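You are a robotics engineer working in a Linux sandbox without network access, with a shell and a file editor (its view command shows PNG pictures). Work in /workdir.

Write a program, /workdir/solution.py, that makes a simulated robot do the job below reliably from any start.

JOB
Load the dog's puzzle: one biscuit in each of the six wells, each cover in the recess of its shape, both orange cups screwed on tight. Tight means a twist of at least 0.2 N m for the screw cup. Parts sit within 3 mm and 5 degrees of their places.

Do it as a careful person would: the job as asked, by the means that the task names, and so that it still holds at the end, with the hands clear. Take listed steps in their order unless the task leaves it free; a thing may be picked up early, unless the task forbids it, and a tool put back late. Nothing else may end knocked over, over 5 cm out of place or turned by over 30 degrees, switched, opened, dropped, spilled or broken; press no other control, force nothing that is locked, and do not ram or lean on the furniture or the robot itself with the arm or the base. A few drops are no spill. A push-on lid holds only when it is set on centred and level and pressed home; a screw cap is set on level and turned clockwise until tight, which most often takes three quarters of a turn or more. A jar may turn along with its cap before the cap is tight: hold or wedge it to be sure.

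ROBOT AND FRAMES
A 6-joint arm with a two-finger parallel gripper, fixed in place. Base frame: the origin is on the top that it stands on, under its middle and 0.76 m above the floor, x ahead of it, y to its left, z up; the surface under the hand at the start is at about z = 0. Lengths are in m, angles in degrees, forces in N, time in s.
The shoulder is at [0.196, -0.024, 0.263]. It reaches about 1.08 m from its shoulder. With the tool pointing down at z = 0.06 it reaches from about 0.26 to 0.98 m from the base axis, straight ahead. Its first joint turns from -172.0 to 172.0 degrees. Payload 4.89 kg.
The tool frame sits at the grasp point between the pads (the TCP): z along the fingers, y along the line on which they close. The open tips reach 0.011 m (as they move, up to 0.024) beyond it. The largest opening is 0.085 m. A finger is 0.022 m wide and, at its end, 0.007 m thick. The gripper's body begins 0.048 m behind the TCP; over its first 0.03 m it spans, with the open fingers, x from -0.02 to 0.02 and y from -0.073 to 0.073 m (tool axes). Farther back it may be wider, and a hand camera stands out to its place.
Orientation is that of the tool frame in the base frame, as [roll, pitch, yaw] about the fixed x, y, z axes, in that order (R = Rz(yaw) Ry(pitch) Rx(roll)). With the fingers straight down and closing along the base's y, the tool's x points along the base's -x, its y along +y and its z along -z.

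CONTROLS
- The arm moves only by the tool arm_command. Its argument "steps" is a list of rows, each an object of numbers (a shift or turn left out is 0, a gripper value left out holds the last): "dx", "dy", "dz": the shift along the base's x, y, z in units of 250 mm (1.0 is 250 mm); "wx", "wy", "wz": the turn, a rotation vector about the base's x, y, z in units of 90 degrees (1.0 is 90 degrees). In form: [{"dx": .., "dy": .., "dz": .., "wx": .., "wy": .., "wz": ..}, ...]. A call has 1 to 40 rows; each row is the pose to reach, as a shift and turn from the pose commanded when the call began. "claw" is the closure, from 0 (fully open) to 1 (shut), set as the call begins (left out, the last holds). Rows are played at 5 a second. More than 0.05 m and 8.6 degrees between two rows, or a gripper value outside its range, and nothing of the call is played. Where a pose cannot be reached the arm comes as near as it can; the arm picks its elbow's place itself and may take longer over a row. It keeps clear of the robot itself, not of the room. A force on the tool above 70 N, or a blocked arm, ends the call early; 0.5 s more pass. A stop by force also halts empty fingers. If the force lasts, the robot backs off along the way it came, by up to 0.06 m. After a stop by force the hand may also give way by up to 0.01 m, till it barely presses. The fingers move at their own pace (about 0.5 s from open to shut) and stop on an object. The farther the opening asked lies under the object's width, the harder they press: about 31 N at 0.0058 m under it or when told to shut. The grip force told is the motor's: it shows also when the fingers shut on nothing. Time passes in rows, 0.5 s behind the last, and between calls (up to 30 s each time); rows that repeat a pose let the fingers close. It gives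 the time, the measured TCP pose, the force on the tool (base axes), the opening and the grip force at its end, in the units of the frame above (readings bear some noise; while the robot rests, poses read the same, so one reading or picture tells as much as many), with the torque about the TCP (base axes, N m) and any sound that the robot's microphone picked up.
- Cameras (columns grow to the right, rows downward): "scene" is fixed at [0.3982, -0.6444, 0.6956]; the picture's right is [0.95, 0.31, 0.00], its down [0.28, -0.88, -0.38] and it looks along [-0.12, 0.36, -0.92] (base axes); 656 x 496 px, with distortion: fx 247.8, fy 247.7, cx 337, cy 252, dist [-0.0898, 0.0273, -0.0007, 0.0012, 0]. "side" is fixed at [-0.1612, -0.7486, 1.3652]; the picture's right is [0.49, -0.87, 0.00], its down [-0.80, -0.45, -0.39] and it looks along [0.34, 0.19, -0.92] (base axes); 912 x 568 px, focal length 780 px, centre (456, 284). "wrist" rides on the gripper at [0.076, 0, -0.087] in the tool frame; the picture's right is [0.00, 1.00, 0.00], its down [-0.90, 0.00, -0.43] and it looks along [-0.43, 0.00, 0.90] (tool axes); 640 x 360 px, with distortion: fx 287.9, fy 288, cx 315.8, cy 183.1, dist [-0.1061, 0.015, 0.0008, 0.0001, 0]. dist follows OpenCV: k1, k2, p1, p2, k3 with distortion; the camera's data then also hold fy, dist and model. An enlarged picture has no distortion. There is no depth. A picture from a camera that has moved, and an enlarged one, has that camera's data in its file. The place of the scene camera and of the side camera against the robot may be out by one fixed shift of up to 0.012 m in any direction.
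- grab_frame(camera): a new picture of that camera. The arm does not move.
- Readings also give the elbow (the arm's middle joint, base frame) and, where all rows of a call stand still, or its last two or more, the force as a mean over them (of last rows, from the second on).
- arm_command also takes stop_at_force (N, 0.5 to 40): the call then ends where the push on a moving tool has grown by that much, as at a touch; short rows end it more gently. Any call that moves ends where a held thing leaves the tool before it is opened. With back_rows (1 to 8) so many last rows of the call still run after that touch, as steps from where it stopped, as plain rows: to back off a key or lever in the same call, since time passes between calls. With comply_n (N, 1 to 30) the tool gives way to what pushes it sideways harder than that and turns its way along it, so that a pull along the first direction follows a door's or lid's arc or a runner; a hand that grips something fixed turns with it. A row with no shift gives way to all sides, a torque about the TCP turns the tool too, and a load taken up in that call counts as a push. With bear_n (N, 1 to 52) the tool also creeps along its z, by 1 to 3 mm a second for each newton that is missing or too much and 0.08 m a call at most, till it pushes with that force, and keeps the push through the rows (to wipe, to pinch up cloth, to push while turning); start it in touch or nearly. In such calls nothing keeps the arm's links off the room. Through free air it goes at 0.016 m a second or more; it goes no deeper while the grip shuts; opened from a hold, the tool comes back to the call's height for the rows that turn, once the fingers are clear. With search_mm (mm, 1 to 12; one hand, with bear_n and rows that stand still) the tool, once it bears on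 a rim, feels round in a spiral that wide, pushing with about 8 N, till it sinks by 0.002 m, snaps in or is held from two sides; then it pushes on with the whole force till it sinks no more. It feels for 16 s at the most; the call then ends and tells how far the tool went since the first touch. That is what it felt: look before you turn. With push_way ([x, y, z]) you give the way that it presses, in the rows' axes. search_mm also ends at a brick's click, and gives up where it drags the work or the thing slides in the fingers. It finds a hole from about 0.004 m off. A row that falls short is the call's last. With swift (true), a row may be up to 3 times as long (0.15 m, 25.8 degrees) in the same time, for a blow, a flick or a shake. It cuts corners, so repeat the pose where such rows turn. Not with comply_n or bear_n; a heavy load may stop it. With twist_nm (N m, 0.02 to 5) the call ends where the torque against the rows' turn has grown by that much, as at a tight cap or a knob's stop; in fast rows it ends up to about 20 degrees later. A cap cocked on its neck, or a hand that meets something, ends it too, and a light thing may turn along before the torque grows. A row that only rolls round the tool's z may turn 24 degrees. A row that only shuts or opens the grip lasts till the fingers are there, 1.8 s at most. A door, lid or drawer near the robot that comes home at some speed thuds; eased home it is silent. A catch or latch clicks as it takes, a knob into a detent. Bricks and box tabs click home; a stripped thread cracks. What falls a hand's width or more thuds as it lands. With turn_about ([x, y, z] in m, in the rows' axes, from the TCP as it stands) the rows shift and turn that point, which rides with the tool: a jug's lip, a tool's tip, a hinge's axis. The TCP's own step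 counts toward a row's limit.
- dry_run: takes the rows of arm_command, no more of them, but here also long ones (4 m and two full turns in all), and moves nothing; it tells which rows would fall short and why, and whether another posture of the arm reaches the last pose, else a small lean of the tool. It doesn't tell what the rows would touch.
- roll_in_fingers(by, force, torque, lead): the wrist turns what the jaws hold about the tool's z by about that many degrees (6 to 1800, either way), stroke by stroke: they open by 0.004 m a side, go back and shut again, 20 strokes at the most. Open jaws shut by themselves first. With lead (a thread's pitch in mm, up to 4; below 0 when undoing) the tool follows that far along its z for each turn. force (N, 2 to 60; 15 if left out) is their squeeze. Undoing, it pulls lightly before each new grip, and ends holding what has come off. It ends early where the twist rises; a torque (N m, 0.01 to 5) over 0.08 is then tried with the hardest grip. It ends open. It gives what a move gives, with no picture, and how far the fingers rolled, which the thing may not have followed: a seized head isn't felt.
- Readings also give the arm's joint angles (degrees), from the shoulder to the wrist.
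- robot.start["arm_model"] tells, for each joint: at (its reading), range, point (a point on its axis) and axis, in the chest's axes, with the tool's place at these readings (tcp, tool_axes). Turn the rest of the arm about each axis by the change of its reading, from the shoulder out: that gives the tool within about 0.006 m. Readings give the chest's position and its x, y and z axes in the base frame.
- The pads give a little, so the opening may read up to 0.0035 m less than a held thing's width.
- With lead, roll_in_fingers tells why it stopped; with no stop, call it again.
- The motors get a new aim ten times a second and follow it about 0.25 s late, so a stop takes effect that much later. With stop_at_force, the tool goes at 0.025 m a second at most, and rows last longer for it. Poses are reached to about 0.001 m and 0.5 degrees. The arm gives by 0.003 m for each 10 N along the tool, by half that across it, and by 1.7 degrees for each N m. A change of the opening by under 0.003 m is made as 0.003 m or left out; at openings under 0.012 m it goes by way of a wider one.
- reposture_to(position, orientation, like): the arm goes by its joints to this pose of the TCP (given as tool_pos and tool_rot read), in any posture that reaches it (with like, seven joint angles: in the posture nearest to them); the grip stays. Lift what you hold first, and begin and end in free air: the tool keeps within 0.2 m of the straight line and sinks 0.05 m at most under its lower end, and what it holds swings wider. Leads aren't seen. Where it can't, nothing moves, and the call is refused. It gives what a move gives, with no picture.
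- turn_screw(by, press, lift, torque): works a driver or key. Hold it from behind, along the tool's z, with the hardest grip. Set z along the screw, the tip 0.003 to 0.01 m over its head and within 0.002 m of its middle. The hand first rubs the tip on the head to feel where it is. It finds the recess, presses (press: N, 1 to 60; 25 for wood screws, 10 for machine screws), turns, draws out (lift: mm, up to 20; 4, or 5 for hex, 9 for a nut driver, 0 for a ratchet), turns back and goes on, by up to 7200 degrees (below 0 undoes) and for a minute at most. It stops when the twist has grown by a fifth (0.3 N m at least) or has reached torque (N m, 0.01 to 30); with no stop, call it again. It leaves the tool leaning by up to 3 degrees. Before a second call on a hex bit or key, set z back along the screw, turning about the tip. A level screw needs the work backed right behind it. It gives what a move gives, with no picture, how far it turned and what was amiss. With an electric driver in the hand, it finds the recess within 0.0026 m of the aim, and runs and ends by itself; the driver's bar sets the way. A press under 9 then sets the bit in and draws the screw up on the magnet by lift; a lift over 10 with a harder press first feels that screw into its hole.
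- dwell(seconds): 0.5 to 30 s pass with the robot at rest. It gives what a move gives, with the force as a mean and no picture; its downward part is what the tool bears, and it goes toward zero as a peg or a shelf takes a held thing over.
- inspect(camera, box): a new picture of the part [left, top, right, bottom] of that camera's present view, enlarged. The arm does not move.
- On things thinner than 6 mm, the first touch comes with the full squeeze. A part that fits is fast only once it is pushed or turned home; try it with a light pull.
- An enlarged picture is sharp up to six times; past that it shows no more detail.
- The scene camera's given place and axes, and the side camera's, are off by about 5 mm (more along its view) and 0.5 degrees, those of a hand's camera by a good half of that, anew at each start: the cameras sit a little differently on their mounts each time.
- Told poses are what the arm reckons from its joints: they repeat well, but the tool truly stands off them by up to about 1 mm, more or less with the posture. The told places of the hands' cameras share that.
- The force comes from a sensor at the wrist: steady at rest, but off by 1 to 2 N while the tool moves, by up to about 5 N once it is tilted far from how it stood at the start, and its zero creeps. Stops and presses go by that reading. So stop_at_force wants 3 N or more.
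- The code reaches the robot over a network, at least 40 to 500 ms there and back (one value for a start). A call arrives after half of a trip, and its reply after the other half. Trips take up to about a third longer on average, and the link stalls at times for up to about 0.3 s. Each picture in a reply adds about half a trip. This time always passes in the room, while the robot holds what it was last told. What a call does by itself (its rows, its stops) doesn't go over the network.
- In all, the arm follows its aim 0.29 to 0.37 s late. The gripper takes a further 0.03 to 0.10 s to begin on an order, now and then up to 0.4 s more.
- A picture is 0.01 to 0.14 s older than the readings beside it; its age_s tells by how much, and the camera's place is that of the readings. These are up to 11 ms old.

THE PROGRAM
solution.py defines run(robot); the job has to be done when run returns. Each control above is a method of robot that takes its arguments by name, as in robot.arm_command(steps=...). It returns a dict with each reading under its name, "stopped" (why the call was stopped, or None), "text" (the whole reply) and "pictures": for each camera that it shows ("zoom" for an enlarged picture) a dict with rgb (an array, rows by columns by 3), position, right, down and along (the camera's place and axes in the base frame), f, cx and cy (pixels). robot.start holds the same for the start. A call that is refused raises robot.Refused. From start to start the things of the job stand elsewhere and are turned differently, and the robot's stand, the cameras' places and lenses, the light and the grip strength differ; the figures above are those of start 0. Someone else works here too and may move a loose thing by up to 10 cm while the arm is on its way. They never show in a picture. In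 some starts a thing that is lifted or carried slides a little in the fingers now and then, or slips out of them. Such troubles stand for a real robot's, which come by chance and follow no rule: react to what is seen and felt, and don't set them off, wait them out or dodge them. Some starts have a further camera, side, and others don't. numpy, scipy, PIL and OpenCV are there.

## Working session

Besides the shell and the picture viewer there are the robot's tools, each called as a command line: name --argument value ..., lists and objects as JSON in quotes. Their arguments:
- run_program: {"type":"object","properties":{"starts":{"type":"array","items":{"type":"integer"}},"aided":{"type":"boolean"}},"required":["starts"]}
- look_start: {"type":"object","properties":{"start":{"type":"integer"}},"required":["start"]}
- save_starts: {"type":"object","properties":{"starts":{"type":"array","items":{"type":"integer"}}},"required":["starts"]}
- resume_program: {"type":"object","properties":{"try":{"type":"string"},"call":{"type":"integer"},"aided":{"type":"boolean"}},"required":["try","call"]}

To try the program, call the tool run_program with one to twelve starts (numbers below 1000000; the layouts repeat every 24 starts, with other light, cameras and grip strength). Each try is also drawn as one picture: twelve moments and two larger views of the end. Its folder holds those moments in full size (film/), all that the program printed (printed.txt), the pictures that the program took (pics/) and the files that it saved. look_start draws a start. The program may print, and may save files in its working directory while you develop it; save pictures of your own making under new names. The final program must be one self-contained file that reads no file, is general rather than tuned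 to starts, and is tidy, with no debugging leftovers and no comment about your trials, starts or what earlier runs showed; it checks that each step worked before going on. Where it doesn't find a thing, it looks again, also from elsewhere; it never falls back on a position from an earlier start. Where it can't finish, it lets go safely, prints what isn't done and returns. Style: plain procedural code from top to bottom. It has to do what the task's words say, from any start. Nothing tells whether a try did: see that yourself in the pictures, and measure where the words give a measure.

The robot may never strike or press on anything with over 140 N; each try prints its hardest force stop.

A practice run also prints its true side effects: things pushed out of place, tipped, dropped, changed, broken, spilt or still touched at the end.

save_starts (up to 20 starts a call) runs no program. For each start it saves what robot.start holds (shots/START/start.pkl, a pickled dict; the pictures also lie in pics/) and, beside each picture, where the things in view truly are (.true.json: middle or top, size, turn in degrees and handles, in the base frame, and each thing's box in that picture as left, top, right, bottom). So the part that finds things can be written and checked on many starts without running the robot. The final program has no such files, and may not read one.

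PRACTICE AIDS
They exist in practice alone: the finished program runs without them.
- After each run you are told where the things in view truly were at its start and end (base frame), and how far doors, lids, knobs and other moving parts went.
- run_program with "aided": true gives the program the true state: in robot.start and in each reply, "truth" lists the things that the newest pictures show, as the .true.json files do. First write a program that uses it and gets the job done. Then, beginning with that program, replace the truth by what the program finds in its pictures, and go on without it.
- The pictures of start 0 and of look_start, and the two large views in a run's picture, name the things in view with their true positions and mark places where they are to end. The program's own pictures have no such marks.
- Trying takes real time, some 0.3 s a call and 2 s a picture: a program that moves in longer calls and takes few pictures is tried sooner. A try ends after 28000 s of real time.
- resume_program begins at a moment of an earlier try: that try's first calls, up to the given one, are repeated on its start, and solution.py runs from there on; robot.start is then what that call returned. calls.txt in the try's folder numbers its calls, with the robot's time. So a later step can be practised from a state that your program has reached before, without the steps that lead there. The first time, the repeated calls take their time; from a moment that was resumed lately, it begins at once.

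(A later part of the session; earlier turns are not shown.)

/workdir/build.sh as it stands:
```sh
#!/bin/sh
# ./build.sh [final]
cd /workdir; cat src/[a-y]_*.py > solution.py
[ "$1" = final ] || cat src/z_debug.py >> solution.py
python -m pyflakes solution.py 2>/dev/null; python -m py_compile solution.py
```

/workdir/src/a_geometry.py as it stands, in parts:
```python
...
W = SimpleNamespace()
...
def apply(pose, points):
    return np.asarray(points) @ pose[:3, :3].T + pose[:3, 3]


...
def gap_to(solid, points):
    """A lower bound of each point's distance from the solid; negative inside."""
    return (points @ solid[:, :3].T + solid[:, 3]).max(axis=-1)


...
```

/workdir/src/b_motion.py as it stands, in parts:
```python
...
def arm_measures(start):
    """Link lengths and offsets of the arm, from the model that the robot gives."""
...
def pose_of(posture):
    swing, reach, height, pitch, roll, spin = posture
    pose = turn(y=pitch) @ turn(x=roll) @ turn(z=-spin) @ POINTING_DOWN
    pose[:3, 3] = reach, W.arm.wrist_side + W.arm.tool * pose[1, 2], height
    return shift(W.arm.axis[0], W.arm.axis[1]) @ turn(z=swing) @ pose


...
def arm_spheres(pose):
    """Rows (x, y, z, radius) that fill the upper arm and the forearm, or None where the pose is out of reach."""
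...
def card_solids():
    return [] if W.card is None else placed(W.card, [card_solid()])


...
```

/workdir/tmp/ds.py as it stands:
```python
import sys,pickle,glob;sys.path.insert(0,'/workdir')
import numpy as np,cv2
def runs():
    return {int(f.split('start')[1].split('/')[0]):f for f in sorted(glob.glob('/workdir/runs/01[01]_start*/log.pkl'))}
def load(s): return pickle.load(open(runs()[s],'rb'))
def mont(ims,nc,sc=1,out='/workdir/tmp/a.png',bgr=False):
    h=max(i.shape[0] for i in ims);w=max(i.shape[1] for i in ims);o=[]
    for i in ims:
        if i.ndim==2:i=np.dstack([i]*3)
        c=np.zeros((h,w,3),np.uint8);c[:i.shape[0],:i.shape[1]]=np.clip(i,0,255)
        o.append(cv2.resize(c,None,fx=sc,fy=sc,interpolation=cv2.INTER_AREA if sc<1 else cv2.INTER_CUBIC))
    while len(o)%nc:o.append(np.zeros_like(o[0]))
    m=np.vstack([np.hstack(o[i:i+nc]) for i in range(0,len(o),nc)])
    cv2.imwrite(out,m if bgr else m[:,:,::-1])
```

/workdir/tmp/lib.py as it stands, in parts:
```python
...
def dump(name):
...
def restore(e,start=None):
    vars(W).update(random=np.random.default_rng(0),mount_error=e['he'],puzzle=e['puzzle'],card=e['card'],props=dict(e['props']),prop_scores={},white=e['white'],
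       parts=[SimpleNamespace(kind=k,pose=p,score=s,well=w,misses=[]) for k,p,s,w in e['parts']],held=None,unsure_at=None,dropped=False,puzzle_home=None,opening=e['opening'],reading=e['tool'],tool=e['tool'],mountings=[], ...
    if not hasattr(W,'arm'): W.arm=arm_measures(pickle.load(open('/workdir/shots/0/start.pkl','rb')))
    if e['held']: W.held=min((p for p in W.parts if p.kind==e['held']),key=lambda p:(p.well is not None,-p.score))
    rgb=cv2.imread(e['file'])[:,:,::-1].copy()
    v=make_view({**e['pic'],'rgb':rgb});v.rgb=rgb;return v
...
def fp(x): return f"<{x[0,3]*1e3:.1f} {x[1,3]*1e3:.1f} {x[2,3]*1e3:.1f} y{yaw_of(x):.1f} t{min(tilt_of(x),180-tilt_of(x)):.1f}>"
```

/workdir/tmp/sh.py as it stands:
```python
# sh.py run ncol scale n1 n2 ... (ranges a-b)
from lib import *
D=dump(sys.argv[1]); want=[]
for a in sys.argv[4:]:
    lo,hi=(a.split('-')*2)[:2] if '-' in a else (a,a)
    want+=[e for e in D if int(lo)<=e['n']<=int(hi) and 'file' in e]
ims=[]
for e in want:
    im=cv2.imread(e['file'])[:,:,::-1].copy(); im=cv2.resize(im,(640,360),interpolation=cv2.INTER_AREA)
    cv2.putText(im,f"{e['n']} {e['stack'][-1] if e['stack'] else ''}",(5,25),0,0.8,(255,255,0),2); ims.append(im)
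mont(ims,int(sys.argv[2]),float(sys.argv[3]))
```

```bash
cd /workdir && sed -n 800,856p runs/018_start103/log.txt | cut -c1-420; grep -h 'roll_in_fingers' runs/01[6-8]*/log.txt | sed -E 's/.*tool_pos: (\[[^]]*\]).*fingers rolled: ([0-9.]+) strokes: ([0-9]+)(.{0,70}).*/\1 \2 \3 \4/'
```

```text
    refine puzzle (<505.6 -359.7 -0.4 y-3.3 t0.0>,0.8776)
    refine puzzle (<505.6 -359.7 -0.4 y-3.3 t0.0>,0.8776)
   -> line_up <502.5 -405.0 65.8 y56.5 t0.0>
  feel_to True goal <502.5 -405.0 65.8 y56.5 t0.0> at <503.0 -405.4 68.4 y56.6 t0.1> F [-0.2, 0.2, 0.2]
  set_opening 0.0760 -> 0.076 0.1N
  feel_to False goal <503.0 -404.6 65.6 y56.7 t0.0> at <503.0 -404.6 65.6 y56.7 t0.0> F [-0.4, -0.2, 0.3]
  !! #627 roll_in_fingers tool_pos: [0.5029, -0.405, 0.0648] mean force: [-0.16, -0.02, -0.75] moment: [-0.01, -0.02, -0.01] opening: 0.0721 grasp_force: 0.0 hardest press of base, trunk or arm so far: 32 N fingers rolled: 290.0 strokes: 6 stopped: the twist at the wrist rose to the torque asked for
  [1277s #627] twist_tight
   set_opening 0.0000 -> 0.0584 22.8N
   bear [0.5028, -0.405, 0.0651] 127.6 [0.03, 0.0, -0.06] [-2.39, 2.66, 10.27] 
   bear [0.5028, -0.405, 0.065] 124.9 [0.07, 0.07, 0.02] [-2.29, 2.46, 10.65] 
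   bear [0.5028, -0.4051, 0.0649] 122.0 [0.05, 0.04, 0.04] [-1.8, 2.41, 10.02] 
   bear [0.5028, -0.4051, 0.0649] 118.9 [0.05, -0.06, 0.01] [-2.54, 2.61, 10.83] 
   bear [0.5028, -0.4052, 0.0648] 115.9 [0.02, 0.05, 0.06] [-1.87, 2.23, 9.41] 
   bear [0.5028, -0.4052, 0.0647] 113.0 [0.1, 0.0, 0.04] [-1.87, 1.99, 9.45] 
   bear [0.5027, -0.4053, 0.0647] 110.0 [0.06, 0.05, 0.02] [-2.12, 2.35, 10.26] 
   bear [0.5027, -0.4053, 0.0646] 107.1 [0.07, 0.02, 0.04] [-1.64, 2.43, 9.26] 
   bear [0.5027, -0.4053, 0.0645] 103.8 [0.09, 0.08, 0.05] [-3.24, 1.46, 11.12] 
   bear [0.5026, -0.4054, 0.0645] 101.1 [0.08, 0.08, 0.04] [-3.26, 0.01, 9.57] 
   bear [0.5025, -0.4054, 0.0645] 98.0 [-0.03, 0.24, 0.05] [-3.51, 0.69, 10.21] 
   bear [0.5025, -0.4054, 0.0645] 94.8 [-0.09, 0.24, 0.05] [-3.35, 1.04, 9.53] 
   bear [0.5025, -0.4054, 0.0644] 92.0 [-0.01, 0.08, 0.05] [-3.81, 1.39, 10.07] 
   bear [0.5024, -0.4054, 0.0644] 89.0 [0.0, 0.13, 0.04] [-3.99, 1.01, 9.81] 
   bear [0.5024, -0.4055, 0.0644] 85.8 [0.03, 0.12, 0.05] [-4.31, 1.31, 10.8] 
   bear [0.5023, -0.4053, 0.0644] 83.2 [0.08, 0.04, 0.04] [-4.15, 1.05, 9.84] 
   bear [0.5023, -0.4053, 0.0644] 80.1 [0.06, -0.01, 0.05] [-4.18, 1.2, 9.36] 
   set_opening 0.0760 -> 0.076 0.0N
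   -> twist_tight False
   refine puzzle (<504.4 -359.4 -0.4 y-3.8 t0.0>,0.8776)
   refine puzzle (<504.5 -359.3 -0.1 y-3.8 t0.0>,0.8776)
   feel_to True goal <501.5 -404.2 77.6 y86.2 t0.0> at <502.5 -403.5 85.5 y86.3 t0.3> F [0.2, 0.2, 0.8]
  top_over near neck 1.9
  FAILED screw_cup the cup is not screwed down tight
 set_opening 0.0150 -> 0.0149 0.1N
 [1315s #653] screw_cup near neck
  look_at True [-65.9   0.6   0.1   6.1  13.7  65.8]
   refine puzzle (<504.3 -359.3 -0.1 y-3.8 t0.0>,0.8636)
   refine puzzle (<504.3 -359.4 0.0 y-3.8 t0.0>,0.8636)
  feel_to False goal <501.3 -404.3 61.9 y56.2 t0.0> at <501.3 -404.3 61.9 y56.2 t0.0> F [0.2, 0.0, 0.3]
  !! #660 roll_in_fingers tool_pos: [0.5019, -0.4039, 0.0601] mean force: [0.56, -0.33, -0.56] moment: [0.03, 0.08, 0.0] opening: 0.0724 grasp_force: 0.1 hardest press of base, trunk or arm so far: 32 N fingers rolled: 182.0 strokes: 3 stopped: the twist at the wrist rose to the torque asked for
  [1352s #660] twist_tight
   set_opening 0.0000 -> 0.0584 23.2N
   bear [0.5019, -0.4039, 0.0603] 112.7 [0.06, 0.16, -0.02] [-1.59, 2.44, 9.64] 
   bear [0.5019, -0.4039, 0.0603] 110.2 [0.13, 0.08, 0.17] [-1.76, 1.88, 9.42] 
   bear [0.5019, -0.4039, 0.0603] 107.2 [0.2, -0.01, 0.21] [-2.2, 1.82, 9.39] 
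   bear [0.5019, -0.4039, 0.0602] 104.4 [0.12, 0.02, 0.21] [-2.17, 2.06, 9.91] 
   bear [0.5019, -0.4039, 0.0602] 101.5 [0.13, 0.05, 0.26] [-2.26, 1.87, 9.75] 
   bear [0.5019, -0.4039, 0.0602] 98.3 [0.14, 0.1, 0.28] [-1.92, 2.1, 9.55] 
   bear [0.5019, -0.4039, 0.0601] 95.3 [0.1, 0.06, 0.36] [-1.73, 2.57, 9.72] 
   set_opening 0.0760 -> 0.0765 0.0N
   -> twist_tight True
   refine puzzle (<503.9 -358.8 0.0 y-4.0 t0.0>,0.8763)
   refine puzzle (<503.9 -358.8 0.1 y-4.0 t0.0>,0.8763)
   feel_to True goal <500.8 -403.7 77.8 y101.0 t0.0> at <502.0 -403.8 83.3 y100.8 t0.2> F [-0.2, -0.7, 0.9]
  top_over near neck -0.5
 set_opening 0.0150 -> 0.0149 0.0N
 [1376s #676] slide_card <440.4 -229.4 0.0 y0.8 t0.0>
[0.2748, -0.4655, 0.0614] 497.0 5  stopped: the twist at the wrist rose to the torque asked for
[0.2369, -0.5474, 0.0623] 499.0 6  stopped: the twist at the wrist rose to the torque asked for
[0.4034, 0.0893, 0.0611] 472.0 5  stopped: the twist at the wrist rose to the torque asked for
[0.3989, 0.1095, 0.062] 511.0 6  stopped: the twist at the wrist rose to the torque asked for
[0.5091, -0.3087, 0.0609] 494.0 5  stopped: the twist at the wrist rose to the torque asked for
[0.51, -0.3984, 0.0633] 481.0 6  stopped: the twist at the wrist rose to the torque asked for
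[0.469, -0.2542, 0.061] 483.0 5  stopped: the twist at the wrist rose to the torque asked for
[0.4681, -0.3428, 0.0613] 501.0 5  stopped: the twist at the wrist rose to the torque asked for
[0.4501, -0.4327, 0.0601] 527.0 5  stopped: the twist at the wrist rose to the torque asked for
[0.5381, -0.4502, 0.0625] 496.0 5  stopped: the twist at the wrist rose to the torque asked for
[0.5196, -0.2546, 0.062] 463.0 5  stopped: the twist at the wrist rose to the torque asked for
[0.5198, -0.3433, 0.0604] 493.0 5  stopped: the twist at the wrist rose to the torque asked for
[0.4654, -0.3138, 0.0613] 511.0 5  stopped: the twist at the wrist rose to the torque asked for
[0.4536, -0.4022, 0.0612] 463.0 5  stopped: the twist at the wrist rose to the torque asked for
[0.5824, 0.1523, 0.0647] 246.0 4  stopped: the twist at the wrist rose to the torque asked for
[0.5813, 0.1519, 0.0607] 213.0 4  stopped: the twist at the wrist rose to the torque asked for
[0.644, 0.0886, 0.0604] 502.0 8  stopped: the twist at the wrist rose to the torque asked for
[0.5001, -0.4141, 0.0627] 486.0 5  stopped: the twist at the wrist rose to the torque asked for
[0.5059, -0.5034, 0.0621] 491.0 8  stopped: the twist at the wrist rose to the torque asked for
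[0.5796, -0.3048, 0.0614] 482.0 5  stopped: the twist at the wrist rose to the torque asked for
[0.5795, -0.3946, 0.0621] 522.0 8  stopped: the twist at the wrist rose to the torque asked for
[0.5461, 0.1874, 0.062] 515.0 5  stopped: the twist at the wrist rose to the torque asked for
[0.6091, 0.1238, 0.062] 508.0 5  stopped: the twist at the wrist rose to the torque asked for
[0.5092, -0.315, 0.0613] 520.0 5  stopped: the twist at the wrist rose to the torque asked for
[0.5029, -0.405, 0.0648] 290.0 6  stopped: the twist at the wrist rose to the torque asked for
[0.5019, -0.4039, 0.0601] 182.0 3  stopped: the twist at the wrist rose to the torque asked for
[0.5192, -0.3037, 0.0614] 481.0 7  stopped: the twist at the wrist rose to the torque asked for
[0.5194, -0.3929, 0.065] 259.0 4  stopped: the twist at the wrist rose to the torque asked for
[0.5188, -0.3923, 0.0602] 209.0 5  stopped: the twist at the wrist rose to the torque asked for
[0.5193, -0.3042, 0.0607] 512.0 5  stopped: the twist at the wrist rose to the torque asked for
[0.5181, -0.3937, 0.0614] 501.0 6  stopped: the twist at the wrist rose to the torque asked for
[0.545, 0.1868, 0.0626] 519.0 8  stopped: the twist at the wrist rose to the torque asked for
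[0.6087, 0.1241, 0.0651] 261.0 5  stopped: the twist at the wrist rose to the torque asked for
[0.6076, 0.1244, 0.0611] 204.0 4  stopped: the twist at the wrist rose to the torque asked for
[0.5003, -0.4141, 0.0607] 477.0 5  stopped: the twist at the wrist rose to the torque asked for
[0.505, -0.5037, 0.0607] 503.0 6  stopped: the twist at the wrist rose to the torque asked for
[0.2817, -0.5112, 0.0608] 498.0 5  stopped: the twist at the wrist rose to the torque asked for
[0.3707, -0.5031, 0.0621] 515.0 5  stopped: the twist at the wrist rose to the torque asked for
[0.5117, -0.3218, 0.0622] 495.0 7  stopped: the twist at the wrist rose to the torque asked for
[0.5126, -0.4113, 0.0609] 503.0 5  stopped: the twist at the wrist rose to the torque asked for
```

```bash
cd /workdir && ./build.sh
```

```text
(no output)
```

run_program --starts '[128,108,111,113,115,116,117,118,127,131]' --aided true

```text
start 128: the program ran to its end; ended at 856 s after 437 calls; force stops 0; side effects: none; picture: runs/019_start128/film.png
truly, at the start (base frame, m): dog puzzle middle [0.52, -0.35, 0.024], turned 0.0 degrees; bone biscuit middle [0.073, -0.238, 0.006], turned 94.0 degrees; bone biscuit middle [0.273, -0.493, 0.006], turned 94.0 degrees; bone biscuit middle [0.054, -0.465, 0.006], turned -148.0 degrees; bone biscuit middle [0.202, -0.356, 0.016], turned -28.0 degrees; bone biscuit middle [0.119, -0.464, 0.012], turned 89.0 degrees; bone biscuit middle [0.347, -0.352, 0.013], turned -65.0 degrees; square cover middle [0.925, -0.402, 0.026], turned 0.0 degrees; pentagon cover middle [0.752, -0.49, 0.016], turned -36.0 degrees; round cover middle [0.825, -0.402, 0.026], turned 0.0 degrees; hexagon cover middle [0.925, -0.298, 0.026], turned 0.0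 degrees; screw cup middle [0.733, -0.343, 0.022], turned 123.0 degrees; screw cup middle [0.825, -0.298, 0.022], turned 0.0 degrees; leaflet middle [0.435, -0.098, 0.133], turned -1.0 degrees; pepper mill middle [0.52, 0.062, 0.09], turned 99.0 degrees; pillar candle middle [0.608, 0.085, 0.067], turned 0.0 degrees
truly, at the end (base frame, m): dog puzzle middle [0.519, -0.348, 0.024], turned 0.0 degrees; bone biscuit middle [0.519, -0.301, 0.015], turned 151.0 degrees; bone biscuit middle [0.606, -0.392, 0.015], turned 124.0 degrees; bone biscuit middle [0.43, -0.303, 0.015], turned -85.0 degrees; bone biscuit middle [0.606, -0.303, 0.015], turned 34.0 degrees; bone biscuit middle [0.518, -0.393, 0.015], turned 124.0 degrees; bone biscuit middle [0.431, -0.394, 0.015], turned -56.0 degrees; square cover middle [0.43, -0.303, 0.045], turned -90.0 degrees; pentagon cover middle [0.61, -0.302, 0.045], turned -72.0 degrees; round cover middle [0.431, -0.393, 0.045], turned -10.0 degrees; hexagon cover middle [0.607, -0.393, 0.045], turned 0.0 degrees; screw cup middle [0.518, -0.303, 0.048], turned -53.0 degrees; screw cup middle [0.519, -0.393, 0.048], turned 152.0 degrees; leaflet middle [0.434, -0.097, 0.133], turned -2.0 degrees
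The puzzle is loaded.

start 108: the program ran to its end; ended at 835 s after 450 calls; force stops 0; side effects: none; picture: runs/019_start108/film.png
truly, at the start (base frame, m): dog puzzle middle [0.47, -0.35, 0.024], turned 0.0 degrees; bone biscuit middle [-0.008, -0.317, 0.006], turned -119.0 degrees; bone biscuit middle [0.303, -0.321, 0.006], turned -87.0 degrees; bone biscuit middle [0.294, -0.451, 0.013], turned 109.0 degrees; bone biscuit middle [0.081, -0.35, 0.016], turned 136.0 degrees; bone biscuit middle [0.184, -0.458, 0.011], turned 180.0 degrees; bone biscuit middle [0.083, -0.463, 0.012], turned 114.0 degrees; square cover middle [0.875, -0.402, 0.026], turned 0.0 degrees; pentagon cover middle [0.675, -0.294, 0.026], turned 0.0 degrees; round cover middle [0.775, -0.402, 0.026], turned 0.0 degrees; hexagon cover middle [0.875, -0.298, 0.026], turned 0.0 degrees; screw cup middle [0.712, -0.478, 0.017], turned -91.0 degrees; screw cup middle [0.775, -0.298, 0.022], turned 0.0 degrees; leaflet middle [0.423, -0.079, 0.133], turned 3.0 degrees; biscuit board middle [0.165, -0.35, 0.005], turned 0.0 degrees; drinking glass middle [0.27, 0.089, 0.055], turned 98.0 degrees
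truly, at the end (base frame, m): dog puzzle middle [0.467, -0.348, 0.024], turned 1.0 degrees; bone biscuit middle [0.468, -0.393, 0.015], turned -53.0 degrees; bone biscuit middle [0.559, -0.391, 0.015], turned -57.0 degrees; bone biscuit middle [0.382, -0.394, 0.015], turned 119.0 degrees; bone biscuit middle [0.553, -0.299, 0.015], turned -146.0 degrees; bone biscuit middle [0.378, -0.304, 0.015], turned -144.0 degrees; bone biscuit middle [0.467, -0.302, 0.015], turned 155.0 degrees; square cover middle [0.379, -0.304, 0.045], turned 0.0 degrees; pentagon cover middle [0.555, -0.298, 0.045], turned 1.0 degrees; round cover middle [0.381, -0.394, 0.045], turned -39.0 degrees; hexagon cover middle [0.556, -0.391, 0.045], turned 1.0 degrees; screw cup middle [0.468, -0.393, 0.048], turned 101.0 degrees; screw cup middle [0.467, -0.303, 0.048], turned 158.0 degrees; leaflet middle [0.424, -0.079, 0.133], turned 4.0 degrees
At the far neck well: the cup is not screwed down tight.
The puzzle is loaded.

start 111: the program ran to its end; ended at 880 s after 393 calls; force stops 0; side effects: none; picture: runs/019_start111/film.png
truly, at the start (base frame, m): dog puzzle middle [0.685, 0.044, 0.024], turned -54.0 degrees; bone biscuit middle [0.376, -0.105, 0.016], turned -158.0 degrees; bone biscuit middle [0.524, -0.168, 0.006], turned 48.0 degrees; bone biscuit middle [0.506, -0.096, 0.016], turned -117.0 degrees; bone biscuit middle [0.373, -0.232, 0.016], turned -112.0 degrees; bone biscuit middle [0.48, -0.008, 0.016], turned -55.0 degrees; bone biscuit middle [0.313, -0.181, 0.016], turned -157.0 degrees; square cover middle [0.923, 0.379, 0.026], turned 46.0 degrees; pentagon cover middle [0.685, 0.304, 0.026], turned 128.0 degrees; round cover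 middle [0.85, 0.286, 0.026], turned -43.0 degrees; hexagon cover middle [0.848, 0.451, 0.026], turned 46.0 degrees; screw cup middle [0.759, 0.23, 0.022], turned -79.0 degrees; screw cup middle [0.779, 0.379, 0.022], turned 46.0 degrees; leaflet middle [0.412, 0.284, 0.133], turned 42.0 degrees; biscuit board middle [0.4, -0.095, 0.005], turned 45.0 degrees
truly, at the end (base frame, m): dog puzzle middle [0.683, 0.043, 0.024], turned -53.0 degrees; bone biscuit middle [0.667, 0.141, 0.015], turned -111.0 degrees; bone biscuit middle [0.772, -0.001, 0.015], turned 74.0 degrees; bone biscuit middle [0.72, 0.07, 0.015], turned -78.0 degrees; bone biscuit middle [0.7, -0.055, 0.015], turned -86.0 degrees; bone biscuit middle [0.596, 0.088, 0.015], turned -49.0 degrees; bone biscuit middle [0.648, 0.017, 0.015], turned -110.0 degrees; square cover middle [0.668, 0.141, 0.045], turned 36.0 degrees; pentagon cover middle [0.769, -0.001, 0.045], turned 91.0 degrees; round cover middle [0.595, 0.087, 0.045], turned -57.0 degrees; hexagon cover middle [0.699, -0.054, 0.045], turned 6.0 degrees; screw cup middle [0.647, 0.017, 0.048], turned 77.0 degrees; screw cup middle [0.72, 0.07, 0.048], turned -138.0 degrees; cover board middle [0.816, 0.343, 0.005], turned 46.0 degrees; leaflet middle [0.412, 0.284, 0.133], turned 42.0 degrees; biscuit board middle [0.4, -0.095, 0.005], turned 45.0 degrees
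At the near neck well: the cup is no longer where it was.
The puzzle is loaded.

start 113: the program ran to its end; ended at 816 s after 406 calls; force stops 0; side effects: none; picture: runs/019_start113/film.png
truly, at the start (base frame, m): dog puzzle middle [0.552, -0.173, 0.024], turned 42.0 degrees; bone biscuit middle [0.359, 0.161, 0.016], turned -9.0 degrees; bone biscuit middle [0.384, 0.304, 0.006], turned 122.0 degrees; bone biscuit middle [0.283, 0.224, 0.006], turned 127.0 degrees; bone biscuit middle [0.343, 0.004, 0.014], turned -79.0 degrees; bone biscuit middle [0.407, 0.071, 0.016], turned 160.0 degrees; bone biscuit middle [0.412, -0.099, 0.006], turned -125.0 degrees; square cover middle [0.724, -0.404, 0.021], turned 24.0 degrees; pentagon cover middle [0.806, -0.213, 0.026], turned -44.0 degrees; round cover middle [0.802, -0.36, 0.026], turned -44.0 degrees; hexagon cover middle [0.947, -0.355, 0.026], turned -44.0 degrees; screw cup middle [0.621, -0.33, 0.012], turned -53.0 degrees; screw cup middle [0.727, -0.249, 0.022], turned 49.0 degrees
truly, at the end (base frame, m): dog puzzle middle [0.551, -0.172, 0.024], turned 42.0 degrees; bone biscuit middle [0.581, -0.206, 0.015], turned -43.0 degrees; bone biscuit middle [0.455, -0.197, 0.015], turned 45.0 degrees; bone biscuit middle [0.587, -0.08, 0.015], turned 75.0 degrees; bone biscuit middle [0.515, -0.264, 0.015], turned -80.0 degrees; bone biscuit middle [0.522, -0.138, 0.015], turned 135.0 degrees; bone biscuit middle [0.647, -0.148, 0.015], turned -104.0 degrees; square cover middle [0.455, -0.196, 0.045], turned 42.0 degrees; pentagon cover middle [0.589, -0.078, 0.045], turned -30.0 degrees; round cover middle [0.515, -0.264, 0.045], turned -48.0 degrees; hexagon cover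 middle [0.647, -0.148, 0.045], turned -79.0 degrees; screw cup middle [0.521, -0.139, 0.048], turned 138.0 degrees; screw cup middle [0.581, -0.206, 0.048], turned -168.0 degrees; cover board middle [0.839, -0.323, 0.005], turned -44.0 degrees; leaflet middle [0.758, 0.103, 0.133], turned -40.0 degrees; biscuit board middle [0.4, 0.095, 0.005], turned -45.0 degrees
The puzzle is loaded.

start 115: the program ran to its end; ended at 62 s after 49 calls; force stops 0; side effects: none; picture: runs/019_start115/film.png
truly, at the start (base frame, m): dog puzzle middle [0.634, 0.029, 0.024], turned 121.0 degrees; bone biscuit middle [0.366, -0.048, 0.016], turned -150.0 degrees; bone biscuit middle [0.442, -0.043, 0.016], turned -76.0 degrees; bone biscuit middle [0.254, -0.213, 0.012], turned -99.0 degrees; bone biscuit middle [0.493, -0.137, 0.006], turned -73.0 degrees; bone biscuit middle [0.397, -0.111, 0.016], turned 24.0 degrees; bone biscuit middle [0.414, -0.207, 0.006], turned -153.0 degrees; square cover middle [0.868, 0.37, 0.026], turned 45.0 degrees; pentagon cover middle [0.629, 0.315, 0.026], turned -29.0 degrees; round cover middle [0.767, 0.301, 0.026], turned 29.0 degrees; hexagon cover middle [0.794, 0.443, 0.026], turned 45.0 degrees; screw cup middle [0.82, 0.185, 0.012], turned -100.0 degrees; screw cup middle [0.723, 0.373, 0.022], turned 45.0 degrees; pillar candle middle [0.369, 0.548, 0.047], turned 46.0 degrees; dinner plate middle [0.587, 0.587, 0.013], turned 135.0 degrees; pepper mill middle [0.229, 0.445, 0.09], turned 145.0 degrees
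truly, at the end (base frame, m): dog puzzle middle [0.634, 0.029, 0.024], turned 121.0 degrees; bone biscuit middle [0.366, -0.048, 0.016], turned -150.0 degrees; bone biscuit middle [0.442, -0.043, 0.016], turned -76.0 degrees; bone biscuit middle [0.254, -0.213, 0.012], turned -99.0 degrees; bone biscuit middle [0.493, -0.137, 0.006], turned -73.0 degrees; bone biscuit middle [0.397, -0.111, 0.016], turned 24.0 degrees; bone biscuit middle [0.414, -0.207, 0.006], turned -153.0 degrees; square cover middle [0.868, 0.37, 0.026], turned 45.0 degrees; pentagon cover middle [0.629, 0.315, 0.026], turned -29.0 degrees; round cover middle [0.767, 0.301, 0.026], turned 29.0 degrees; hexagon cover middle [0.794, 0.443, 0.026], turned 45.0 degrees; screw cup middle [0.82, 0.185, 0.012], turned -100.0 degrees; screw cup middle [0.723, 0.373, 0.022], turned 45.0 degrees; leaflet middle [0.287, 0.219, 0.133], turned 51.0 degrees; pepper mill middle [0.229, 0.445, 0.09], turned 145.0 degrees
The card could not be slid to its place.
Stopped: the puzzle was lost from sight.
Not done: the biscuit of the square well.
Not done: the cover of the square well.
Not done: the biscuit of the pentagon well.
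Not done: the cover of the pentagon well.
Not done: the biscuit of the round well.
Not done: the cover of the round well.
Not done: the biscuit of the hexagon well.
Not done: the cover of the hexagon well.
Not done: the biscuit of the far neck well.
Not done: the cup of the far neck well.
Not done: the biscuit of the near neck well.
Not done: the cup of the near neck well.

start 116: the program ran to its end; ended at 913 s after 415 calls; force stops 0; side effects: none; picture: runs/019_start116/film.png
truly, at the start (base frame, m): dog puzzle middle [0.52, -0.35, 0.024], turned 0.0 degrees; bone biscuit middle [0.098, -0.335, 0.016], turned -26.0 degrees; bone biscuit middle [0.089, -0.498, 0.006], turned -49.0 degrees; bone biscuit middle [0.282, -0.345, 0.016], turned 7.0 degrees; bone biscuit middle [0.113, -0.278, 0.016], turned -99.0 degrees; bone biscuit middle [0.075, -0.412, 0.006], turned -92.0 degrees; bone biscuit middle [0.352, -0.497, 0.006], turned -101.0 degrees; square cover middle [0.925, -0.402, 0.026], turned 0.0 degrees; pentagon cover middle [0.708, -0.25, 0.026], turned -98.0 degrees; round cover middle [0.811, -0.448, 0.026], turned -171.0 degrees; hexagon cover middle [0.925, -0.298, 0.026], turned 0.0 degrees; screw cup middle [0.717, -0.384, 0.022], turned 60.0 degrees; screw cup middle [0.72, -0.492, 0.012], turned 110.0 degrees; biscuit board middle [0.215, -0.35, 0.005], turned 0.0 degrees
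truly, at the end (base frame, m): dog puzzle middle [0.515, -0.345, 0.024], turned -2.0 degrees; bone biscuit middle [0.6, -0.393, 0.015], turned 29.0 degrees; bone biscuit middle [0.516, -0.3, 0.015], turned 3.0 degrees; bone biscuit middle [0.428, -0.298, 0.015], turned 32.0 degrees; bone biscuit middle [0.514, -0.391, 0.015], turned -37.0 degrees; bone biscuit middle [0.604, -0.304, 0.015], turned -31.0 degrees; bone biscuit middle [0.426, -0.387, 0.015], turned -97.0 degrees; square cover middle [0.429, -0.297, 0.045], turned -92.0 degrees; pentagon cover middle [0.608, -0.303, 0.045], turned -74.0 degrees; round cover middle [0.426, -0.386, 0.045], turned 155.0 degrees; hexagon cover middle [0.601, -0.393, 0.045], turned -2.0 degrees; screw cup middle [0.517, -0.3, 0.048], turned -133.0 degrees; screw cup middle [0.514, -0.39, 0.048], turned -108.0 degrees; leaflet middle [0.522, -0.083, 0.133], turned 0.0 degrees; biscuit board middle [0.215, -0.35, 0.005], turned 0.0 degrees; cover board middle [0.825, -0.35, 0.005], turned 0.0 degrees
The puzzle is loaded.

start 117: the program ran to its end; ended at 1014 s after 518 calls; force stops 0; side effects: none; picture: runs/019_start117/film.png
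truly, at the start (base frame, m): dog puzzle middle [0.519, -0.306, 0.024], turned 1.0 degrees; bone biscuit middle [0.324, -0.355, 0.016], turned 56.0 degrees; bone biscuit middle [0.087, -0.436, 0.006], turned -117.0 degrees; bone biscuit middle [0.225, -0.242, 0.016], turned -25.0 degrees; bone biscuit middle [0.156, -0.254, 0.016], turned -121.0 degrees; bone biscuit middle [0.308, -0.285, 0.016], turned 55.0 degrees; bone biscuit middle [0.333, -0.43, 0.006], turned -154.0 degrees; square cover middle [0.925, -0.352, 0.026], turned 0.0 degrees; pentagon cover middle [0.734, -0.443, 0.016], turned 14.0 degrees; round cover middle [0.825, -0.352, 0.026], turned 0.0 degrees; hexagon cover middle [0.822, -0.169, 0.021], turned -178.0 degrees; screw cup middle [0.725, -0.352, 0.022], turned 0.0 degrees; screw cup middle [0.725, -0.271, 0.022], turned 18.0 degrees; leaflet middle [0.415, -0.032, 0.133], turned -1.0 degrees; pillar candle middle [0.61, 0.125, 0.067], turned 2.0 degrees; pillar candle middle [0.7, 0.101, 0.047], turned 9.0 degrees
truly, at the end (base frame, m): dog puzzle middle [0.516, -0.303, 0.024], turned 1.0 degrees; bone biscuit middle [0.516, -0.258, 0.015], turned 96.0 degrees; bone biscuit middle [0.429, -0.35, 0.015], turned -56.0 degrees; bone biscuit middle [0.605, -0.347, 0.015], turned 5.0 degrees; bone biscuit middle [0.603, -0.256, 0.015], turned -56.0 degrees; bone biscuit middle [0.515, -0.347, 0.015], turned 65.0 degrees; bone biscuit middle [0.427, -0.261, 0.015], turned -115.0 degrees; square cover middle [0.427, -0.261, 0.045], turned -89.0 degrees; pentagon cover middle [0.603, -0.253, 0.045], turned 0.0 degrees; round cover middle [0.429, -0.351, 0.045], turned -33.0 degrees; hexagon cover middle [0.605, -0.347, 0.045], turned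 -179.0 degrees; screw cup middle [0.515, -0.258, 0.048], turned -171.0 degrees; screw cup middle [0.517, -0.348, 0.048], turned -179.0 degrees; leaflet middle [0.416, -0.032, 0.133], turned -1.0 degrees
At the pentagon well: the biscuit is no longer where it was.
At the far neck well: the cup is not screwed down tight.
At the far neck well: the cup is not screwed down tight.
The puzzle is loaded.

start 118: the program ran to its end; ended at 808 s after 444 calls; force stops 0; side effects: none; picture: runs/019_start118/film.png
truly, at the start (base frame, m): dog puzzle middle [0.615, 0.12, 0.024], turned 45.0 degrees; bone biscuit middle [0.427, -0.051, 0.016], turned -101.0 degrees; bone biscuit middle [0.442, -0.216, 0.012], turned -69.0 degrees; bone biscuit middle [0.535, -0.039, 0.011], turned -49.0 degrees; bone biscuit middle [0.378, -0.149, 0.016], turned -53.0 degrees; bone biscuit middle [0.355, -0.293, 0.006], turned -66.0 degrees; bone biscuit middle [0.34, -0.233, 0.012], turned 61.0 degrees; square cover middle [0.938, 0.37, 0.026], turned 45.0 degrees; pentagon cover middle [0.691, 0.353, 0.025], turned -99.0 degrees; round cover middle [0.83, 0.307, 0.026], turned -126.0 degrees; hexagon cover middle [0.865, 0.443, 0.026], turned 45.0 degrees; screw cup middle [0.91, 0.229, 0.017], turned -64.0 degrees; screw cup middle [0.786, 0.233, 0.022], turned 122.0 degrees; biscuit board middle [0.4, -0.095, 0.005], turned 45.0 degrees
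truly, at the end (base frame, m): dog puzzle middle [0.613, 0.12, 0.024], turned 45.0 degrees; bone biscuit middle [0.708, 0.151, 0.015], turned -71.0 degrees; bone biscuit middle [0.582, 0.151, 0.015], turned -12.0 degrees; bone biscuit middle [0.581, 0.022, 0.015], turned -42.0 degrees; bone biscuit middle [0.644, 0.214, 0.015], turned 19.0 degrees; bone biscuit middle [0.646, 0.089, 0.015], turned -12.0 degrees; bone biscuit middle [0.521, 0.089, 0.015], turned 149.0 degrees; square cover middle [0.521, 0.089, 0.045], turned -45.0 degrees; pentagon cover middle [0.647, 0.214, 0.045], turned -99.0 degrees; round cover middle [0.584, 0.025, 0.045], turned -163.0 degrees; hexagon cover middle [0.707, 0.151, 0.045], turned 45.0 degrees; screw cup middle [0.581, 0.151, 0.048], turned 111.0 degrees; screw cup middle [0.646, 0.088, 0.048], turned -71.0 degrees; leaflet middle [0.432, 0.304, 0.133], turned 45.0 degrees; biscuit board middle [0.4, -0.095, 0.005], turned 45.0 degrees; cover board middle [0.831, 0.336, 0.005], turned 45.0 degrees
At the far neck well: the cup is not screwed down tight.
The puzzle is loaded.

start 127: the program ran to its end; ended at 907 s after 427 calls; force stops 0; side effects: none; picture: runs/019_start127/film.png
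truly, at the start (base frame, m): dog puzzle middle [0.507, -0.36, 0.024], turned -4.0 degrees; bone biscuit middle [0.044, -0.41, 0.006], turned 0.0 degrees; bone biscuit middle [0.144, -0.382, 0.016], turned -56.0 degrees; bone biscuit middle [0.111, -0.313, 0.016], turned 104.0 degrees; bone biscuit middle [0.236, -0.381, 0.016], turned -82.0 degrees; bone biscuit middle [0.199, -0.495, 0.006], turned 111.0 degrees; bone biscuit middle [0.292, -0.35, 0.016], turned -179.0 degrees; square cover middle [0.925, -0.402, 0.026], turned 0.0 degrees; pentagon cover middle [0.725, -0.294, 0.026], turned 0.0 degrees; round cover middle [0.809, -0.299, 0.026], turned 85.0 degrees; hexagon cover middle [0.925, -0.298, 0.026], turned 0.0 degrees; screw cup middle [0.764, -0.376, 0.022], turned 5.0 degrees; screw cup middle [0.793, -0.487, 0.012], turned -168.0 degrees; leaflet middle [0.44, -0.133, 0.133], turned 1.0 degrees; pepper mill middle [0.52, 0.085, 0.09], turned 100.0 degrees; drinking glass middle [0.418, 0.044, 0.055], turned 83.0 degrees
truly, at the end (base frame, m): dog puzzle middle [0.506, -0.359, 0.024], turned -4.0 degrees; bone biscuit middle [0.416, -0.398, 0.015], turned 57.0 degrees; bone biscuit middle [0.596, -0.319, 0.015], turned 2.0 degrees; bone biscuit middle [0.509, -0.315, 0.015], turned 149.0 degrees; bone biscuit middle [0.502, -0.404, 0.015], turned -59.0 degrees; bone biscuit middle [0.591, -0.41, 0.015], turned 150.0 degrees; bone biscuit middle [0.421, -0.308, 0.015], turned 179.0 degrees; square cover middle [0.421, -0.308, 0.045], turned -94.0 degrees; pentagon cover middle [0.596, -0.317, 0.045], turned -4.0 degrees; round cover middle [0.415, -0.398, 0.045], turned 66.0 degrees; hexagon cover middle [0.59, -0.41, 0.045], turned -4.0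 degrees; screw cup middle [0.509, -0.314, 0.048], turned -177.0 degrees; screw cup middle [0.503, -0.404, 0.048], turned 1.0 degrees; leaflet middle [0.442, -0.134, 0.133], turned 0.0 degrees
The puzzle is loaded.

start 131: the program ran to its end; ended at 787 s after 406 calls; force stops 0; side effects: none; picture: runs/019_start131/film.png
truly, at the start (base frame, m): dog puzzle middle [0.58, 0.156, 0.024], turned 45.0 degrees; bone biscuit middle [0.368, -0.205, 0.014], turned 126.0 degrees; bone biscuit middle [0.581, -0.045, 0.006], turned -31.0 degrees; bone biscuit middle [0.275, -0.201, 0.006], turned 80.0 degrees; bone biscuit middle [0.356, -0.037, 0.016], turned 63.0 degrees; bone biscuit middle [0.392, 0.023, 0.016], turned 57.0 degrees; bone biscuit middle [0.46, -0.001, 0.016], turned 81.0 degrees; square cover middle [0.903, 0.405, 0.026], turned 45.0 degrees; pentagon cover middle [0.651, 0.386, 0.024], turned -148.0 degrees; round cover middle [0.816, 0.195, 0.016], turned 104.0 degrees; hexagon cover middle [0.829, 0.479, 0.026], turned 45.0 degrees; screw cup middle [0.738, 0.317, 0.022], turned 57.0 degrees; screw cup middle [0.759, 0.408, 0.022], turned 45.0 degrees; biscuit board middle [0.364, -0.06, 0.005], turned 45.0 degrees
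truly, at the end (base frame, m): dog puzzle middle [0.576, 0.155, 0.024], turned 45.0 degrees; bone biscuit middle [0.547, 0.062, 0.015], turned 159.0 degrees; bone biscuit middle [0.483, 0.124, 0.015], turned -12.0 degrees; bone biscuit middle [0.607, 0.123, 0.015], turned 140.0 degrees; bone biscuit middle [0.606, 0.248, 0.015], turned 109.0 degrees; bone biscuit middle [0.67, 0.186, 0.015], turned 79.0 degrees; bone biscuit middle [0.544, 0.187, 0.015], turned 110.0 degrees; square cover middle [0.482, 0.124, 0.045], turned 45.0 degrees; pentagon cover middle [0.606, 0.246, 0.045], turned -170.0 degrees; round cover middle [0.547, 0.061, 0.045], turned 85.0 degrees; hexagon cover middle [0.669, 0.187, 0.045], turned 45.0 degrees; screw cup middle [0.544, 0.187, 0.048], turned -128.0 degrees; screw cup middle [0.608, 0.124, 0.048], turned -156.0 degrees; leaflet middle [0.382, 0.346, 0.133], turned 44.0 degrees; biscuit board middle [0.364, -0.06, 0.005], turned 45.0 degrees; cover board middle [0.795, 0.371, 0.005], turned 45.0 degrees
At the far neck well: the cup is not screwed down tight.
The puzzle is loaded.
```

```bash
cd /workdir && cat runs/019_start115/log.txt | cut -c1-220; cd tmp; python sh.py 019_start115 4 0.5 0-50
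```

```text
 [0s #0] find_scene
  search puzzle sketch (v3,v5,v7,v9) (<633.5 30.1 0.0 y122.1 t0.0>,0.4479)
  search puzzle (v3,v5,v7,v9) (<639.3 19.8 0.0 y121.6 t0.0>,0.3911)
  search puzzle (v3,v5,v7,v9) (<640.7 21.9 0.0 y-57.2 t0.0>,0.1506)
  refine puzzle (<634.8 33.8 0.0 y121.4 t0.0>,0.9425)
  search card (v3,v5,v7,v9) (<367.4 159.8 0.0 y51.1 t0.0>,0.5178)
  refine card (<366.1 159.2 0.0 y51.2 t0.0>,0.6087)
 [19s #9] make_room
  [19s #9] survey [841.7 290.8   0. ] 0.36
   look_at False [  33.5    0.6    0.4    0.1   -0.3 -135.1]
   -> survey False
  look_at True [ 44.5   0.4   0.4  16.5 -13.5  66.7]
  look_at True [ 44.5   0.4   0.4  16.5 -13.5  66.7]
  search card (v12,v15) (<362.0 156.7 0.0 y51.2 t0.0>,0.3381)
  refine card (<360.5 156.5 0.0 y50.9 t0.0>,0.4191)
  [35s #15] slide_card <439.5 259.8 0.0 y50.9 t0.0>
   look_at True [ 44.8   0.4   0.4  16.5 -13.5  66.7]
   look_at True [ 44.8   0.4   0.4  16.5 -13.5  66.7]
   search card (v18,v21) (<362.0 157.1 0.0 y51.2 t0.0>,0.3422)
   refine card (<360.6 156.4 0.0 y50.9 t0.0>,0.4191)
   dry: would fall short: row 12, 13, 14, 15, 16 (row 12: the arm would meet the robot's body; short by 0.011 m and 5.0 degrees; another p
   look_at True [ 44.8   0.4   0.4  16.5 -13.5  66.7]
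   look_at True [ 44.8   0.4   0.4  16.5 -13.5  66.7]
   search card (v25,v28) (<361.9 157.4 0.0 y51.2 t0.0>,0.347)
   refine card (<360.5 156.5 0.0 y50.9 t0.0>,0.4118)
   dry: would fall short: row 12, 13, 14, 15, 16 (row 12: the arm would meet the robot's body; short by 0.011 m and 5.0 degrees; another p
   look_at True [ 44.8   0.4   0.4  16.5 -13.5  66.7]
   look_at True [ 44.8   0.4   0.4  16.5 -13.5  66.7]
   search card (v32,v35) (<362.5 157.5 0.0 y51.3 t0.0>,0.3441)
   refine card (<360.2 156.6 0.0 y50.9 t0.0>,0.4118)
   dry: would fall short: row 12, 13, 14, 15, 16 (row 12: the arm would meet the robot's body; short by 0.012 m and 5.0 degrees; another p
   look_at True [ 44.9   0.4   0.4  16.5 -13.5  66.7]
   look_at True [ 44.9   0.4   0.4  16.5 -13.5  66.7]
   search card (v39,v42) (<361.7 156.9 0.0 y51.2 t0.0>,0.34)
   refine card (<360.2 156.5 0.0 y50.9 t0.0>,0.4118)
 [54s #42] calibrate_camera
  look_at False [ 44.9   0.4   0.4  16.3 -13.6  66.9]
  look_at False [ 44.9   0.4   0.4  16.3 -13.6  66.9]
  look_at False [ 44.9   0.4   0.4  16.3 -13.6  66.9]
  look_at False [ 44.9   0.4   0.4  16.3 -13.6  66.9]
  refine puzzle (<634.8 33.8 0.0 y121.4 t0.0>,0)
  refine puzzle (<634.8 33.8 0.0 y121.4 t0.0>,0)
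  [54s #42] find_puzzle_again
   look_at False [ 44.9   0.4   0.4  16.3 -13.6  66.9]
   look_at False [ 44.9   0.4   0.4  16.3 -13.6  66.9]
   look_at False [ 44.9   0.4   0.4  16.3 -13.6  66.9]
   look_at False [ 44.9   0.4   0.4  16.3 -13.6  66.9]
   FAILED find_puzzle_again the puzzle was lost from sight
 [54s #42] slide_card <360.5 156.5 0.0 y50.9 t0.0>
  look_at True [ 44.8   0.4   0.4  16.5 -13.5  66.7]
  look_at True [ 44.8   0.4   0.4  16.5 -13.5  66.7]
  search card (v45,v48) (<361.3 156.4 0.0 y51.2 t0.0>,0.3409)
  refine card (<360.5 156.7 0.0 y50.9 t0.0>,0.4044)
 END robot 62.2 real 95 cpu 9 calls 49 pics 17
```

View /workdir/tmp/a.png

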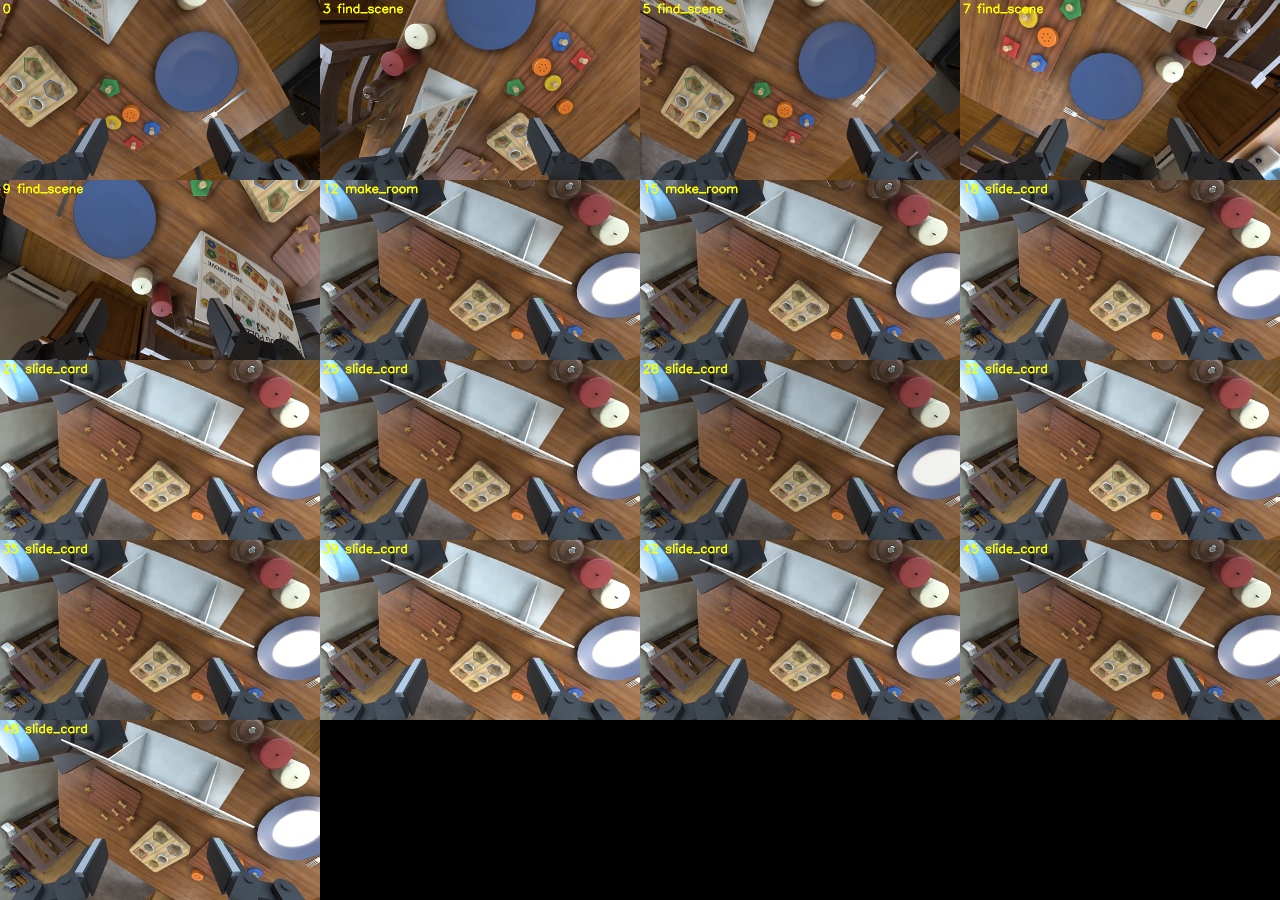

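```bash
cd /workdir/tmp && cat > t29.py <<'E'
from lib import *
D=dump('019_start115')
e=[e for e in D if e['n']==42][0]; v=restore(e)
print(W.arm, fp(W.card))
print(apply(W.card,[[-.21,0,0],[-.21,.15,.265],[-.21,.193,0],[0,.15,.265]]))
import pickle
st=pickle.load(open('/workdir/shots/19/start.pkl','rb')); print(arm_measures(st)); print(st['arm_model'], st['chest position'])
for sw in range(-80,70,10):
    up,fo=arm_spheres(pose_of([sw,0.5,0.1,0,0,0]))
    g=gap_to(card_solids()[0],up[:,:3])-up[:,3]
    print(sw,np.argmin(g),g.min().round(3),up[np.argmin(g)])
E
python t29.py; grep -n "leaflet" /workdir/shots/19/*.json /workdir/shots/19/pics/*.json | head -3 | cut -c1-200; ls /workdir/shots/19 /workdir/shots/19/pics
```

```text
namespace(axis=array([ 0.06, -0.  ,  0.26]), shoulder_side=np.float64(0.13797454000000003), wrist_side=np.float64(0.13399694999999998), tool=np.float64(0.24201161999999998), upper=np.float64(0.4250085341928675), fore=np.float64(0.3920086449385332), wrist=np.float64(0.10004957249467934)) <360.2 156.6 0.0 y50.9 t0.0>
[[ 0.23 -0.01  0.  ]
 [ 0.11  0.09  0.26]
 [ 0.08  0.12  0.  ]
 [ 0.24  0.25  0.26]]
namespace(axis=array([0.06, 0.  , 0.26]), shoulder_side=np.float64(0.13798576), wrist_side=np.float64(0.13394103999999998), tool=np.float64(0.24203907999999993), upper=np.float64(0.42503091246250563), fore=np.float64(0.39204379796527294), wrist=np.float64(0.09994682178999041))
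{'at': [33.45, 21.22, 0.0, 78.19, 99.43, 90.03, 33.37], 'range': [[-170.0, 170.0], [-95.0, 112.0], [0.0, 0.0], [2.0, 164.0], [-66.0, 273.0], [-170.0, 170.0], [-175.0, 175.0]], 'point': [[0.06, 0.0, 0.0], [-0.0161, 0.1151, 0.0], [-0.0161, 0.1151, 0.0], [0.1845, 0.0906, 0.3962], [0.5072, 0.3038, 0.3321], [0.4372, 0.4097, 0.3321], [0.5207, 0.4648, 0.2322]], 'axis': [[0.0, 0.0, 1.0], [-0.5512, 0.8344, 0.0], [0.0, 0.0, 0.0], [-0.5512, 0.8344, 0.0], [0.5512, -0.8344, 0.0], [-0.8344, -0.5512, -0.0003], [0.0006, -0.0002, -1.0]], 'slides': [False, False, False, False, False, False, False], 'tcp': [0.5207, 0.4648, 0.0901], 'tool_axes': [[-1.0, -0.0013, -0.0006], [-0.0013, 1.0, -0.0002], [0.0006, -0.0002, -1.0]]} [0.0001, 0.0001, 0.2631]
-80 0 -0.025 [0.14 0.01 0.26 0.08]
-70 0 -0.035 [0.14 0.03 0.26 0.08]
-60 0 -0.046 [0.13 0.04 0.26 0.08]
-50 0 -0.058 [0.12 0.05 0.26 0.08]
-40 1 -0.071 [0.13 0.08 0.26 0.08]
-30 1 -0.082 [0.11 0.09 0.26 0.08]
-20 1 -0.065 [0.1  0.1  0.26 0.08]
-10 0 -0.054 [0.07 0.08 0.26 0.08]
0 0 -0.046 [0.06 0.08 0.26 0.08]
10 0 -0.036 [0.05 0.08 0.26 0.08]
20 0 -0.024 [0.03 0.08 0.26 0.08]
30 0 -0.011 [0.02 0.07 0.26 0.08]
40 0 0.002 [0.01 0.06 0.26 0.08]
50 1 0.016 [-0.02  0.07  0.26  0.08]
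60 0 0.031 [-0.01  0.04  0.26  0.08]
/workdir/shots/19:
pics
start.pkl

/workdir/shots/19/pics:
000_scene.json
000_scene.png
000_scene.true.json
000_side.json
000_side.png
000_side.true.json
000_wrist.json
000_wrist.png
000_wrist.true.jsongrep: /workdir/shots/19/*.json: No such file or directory
```

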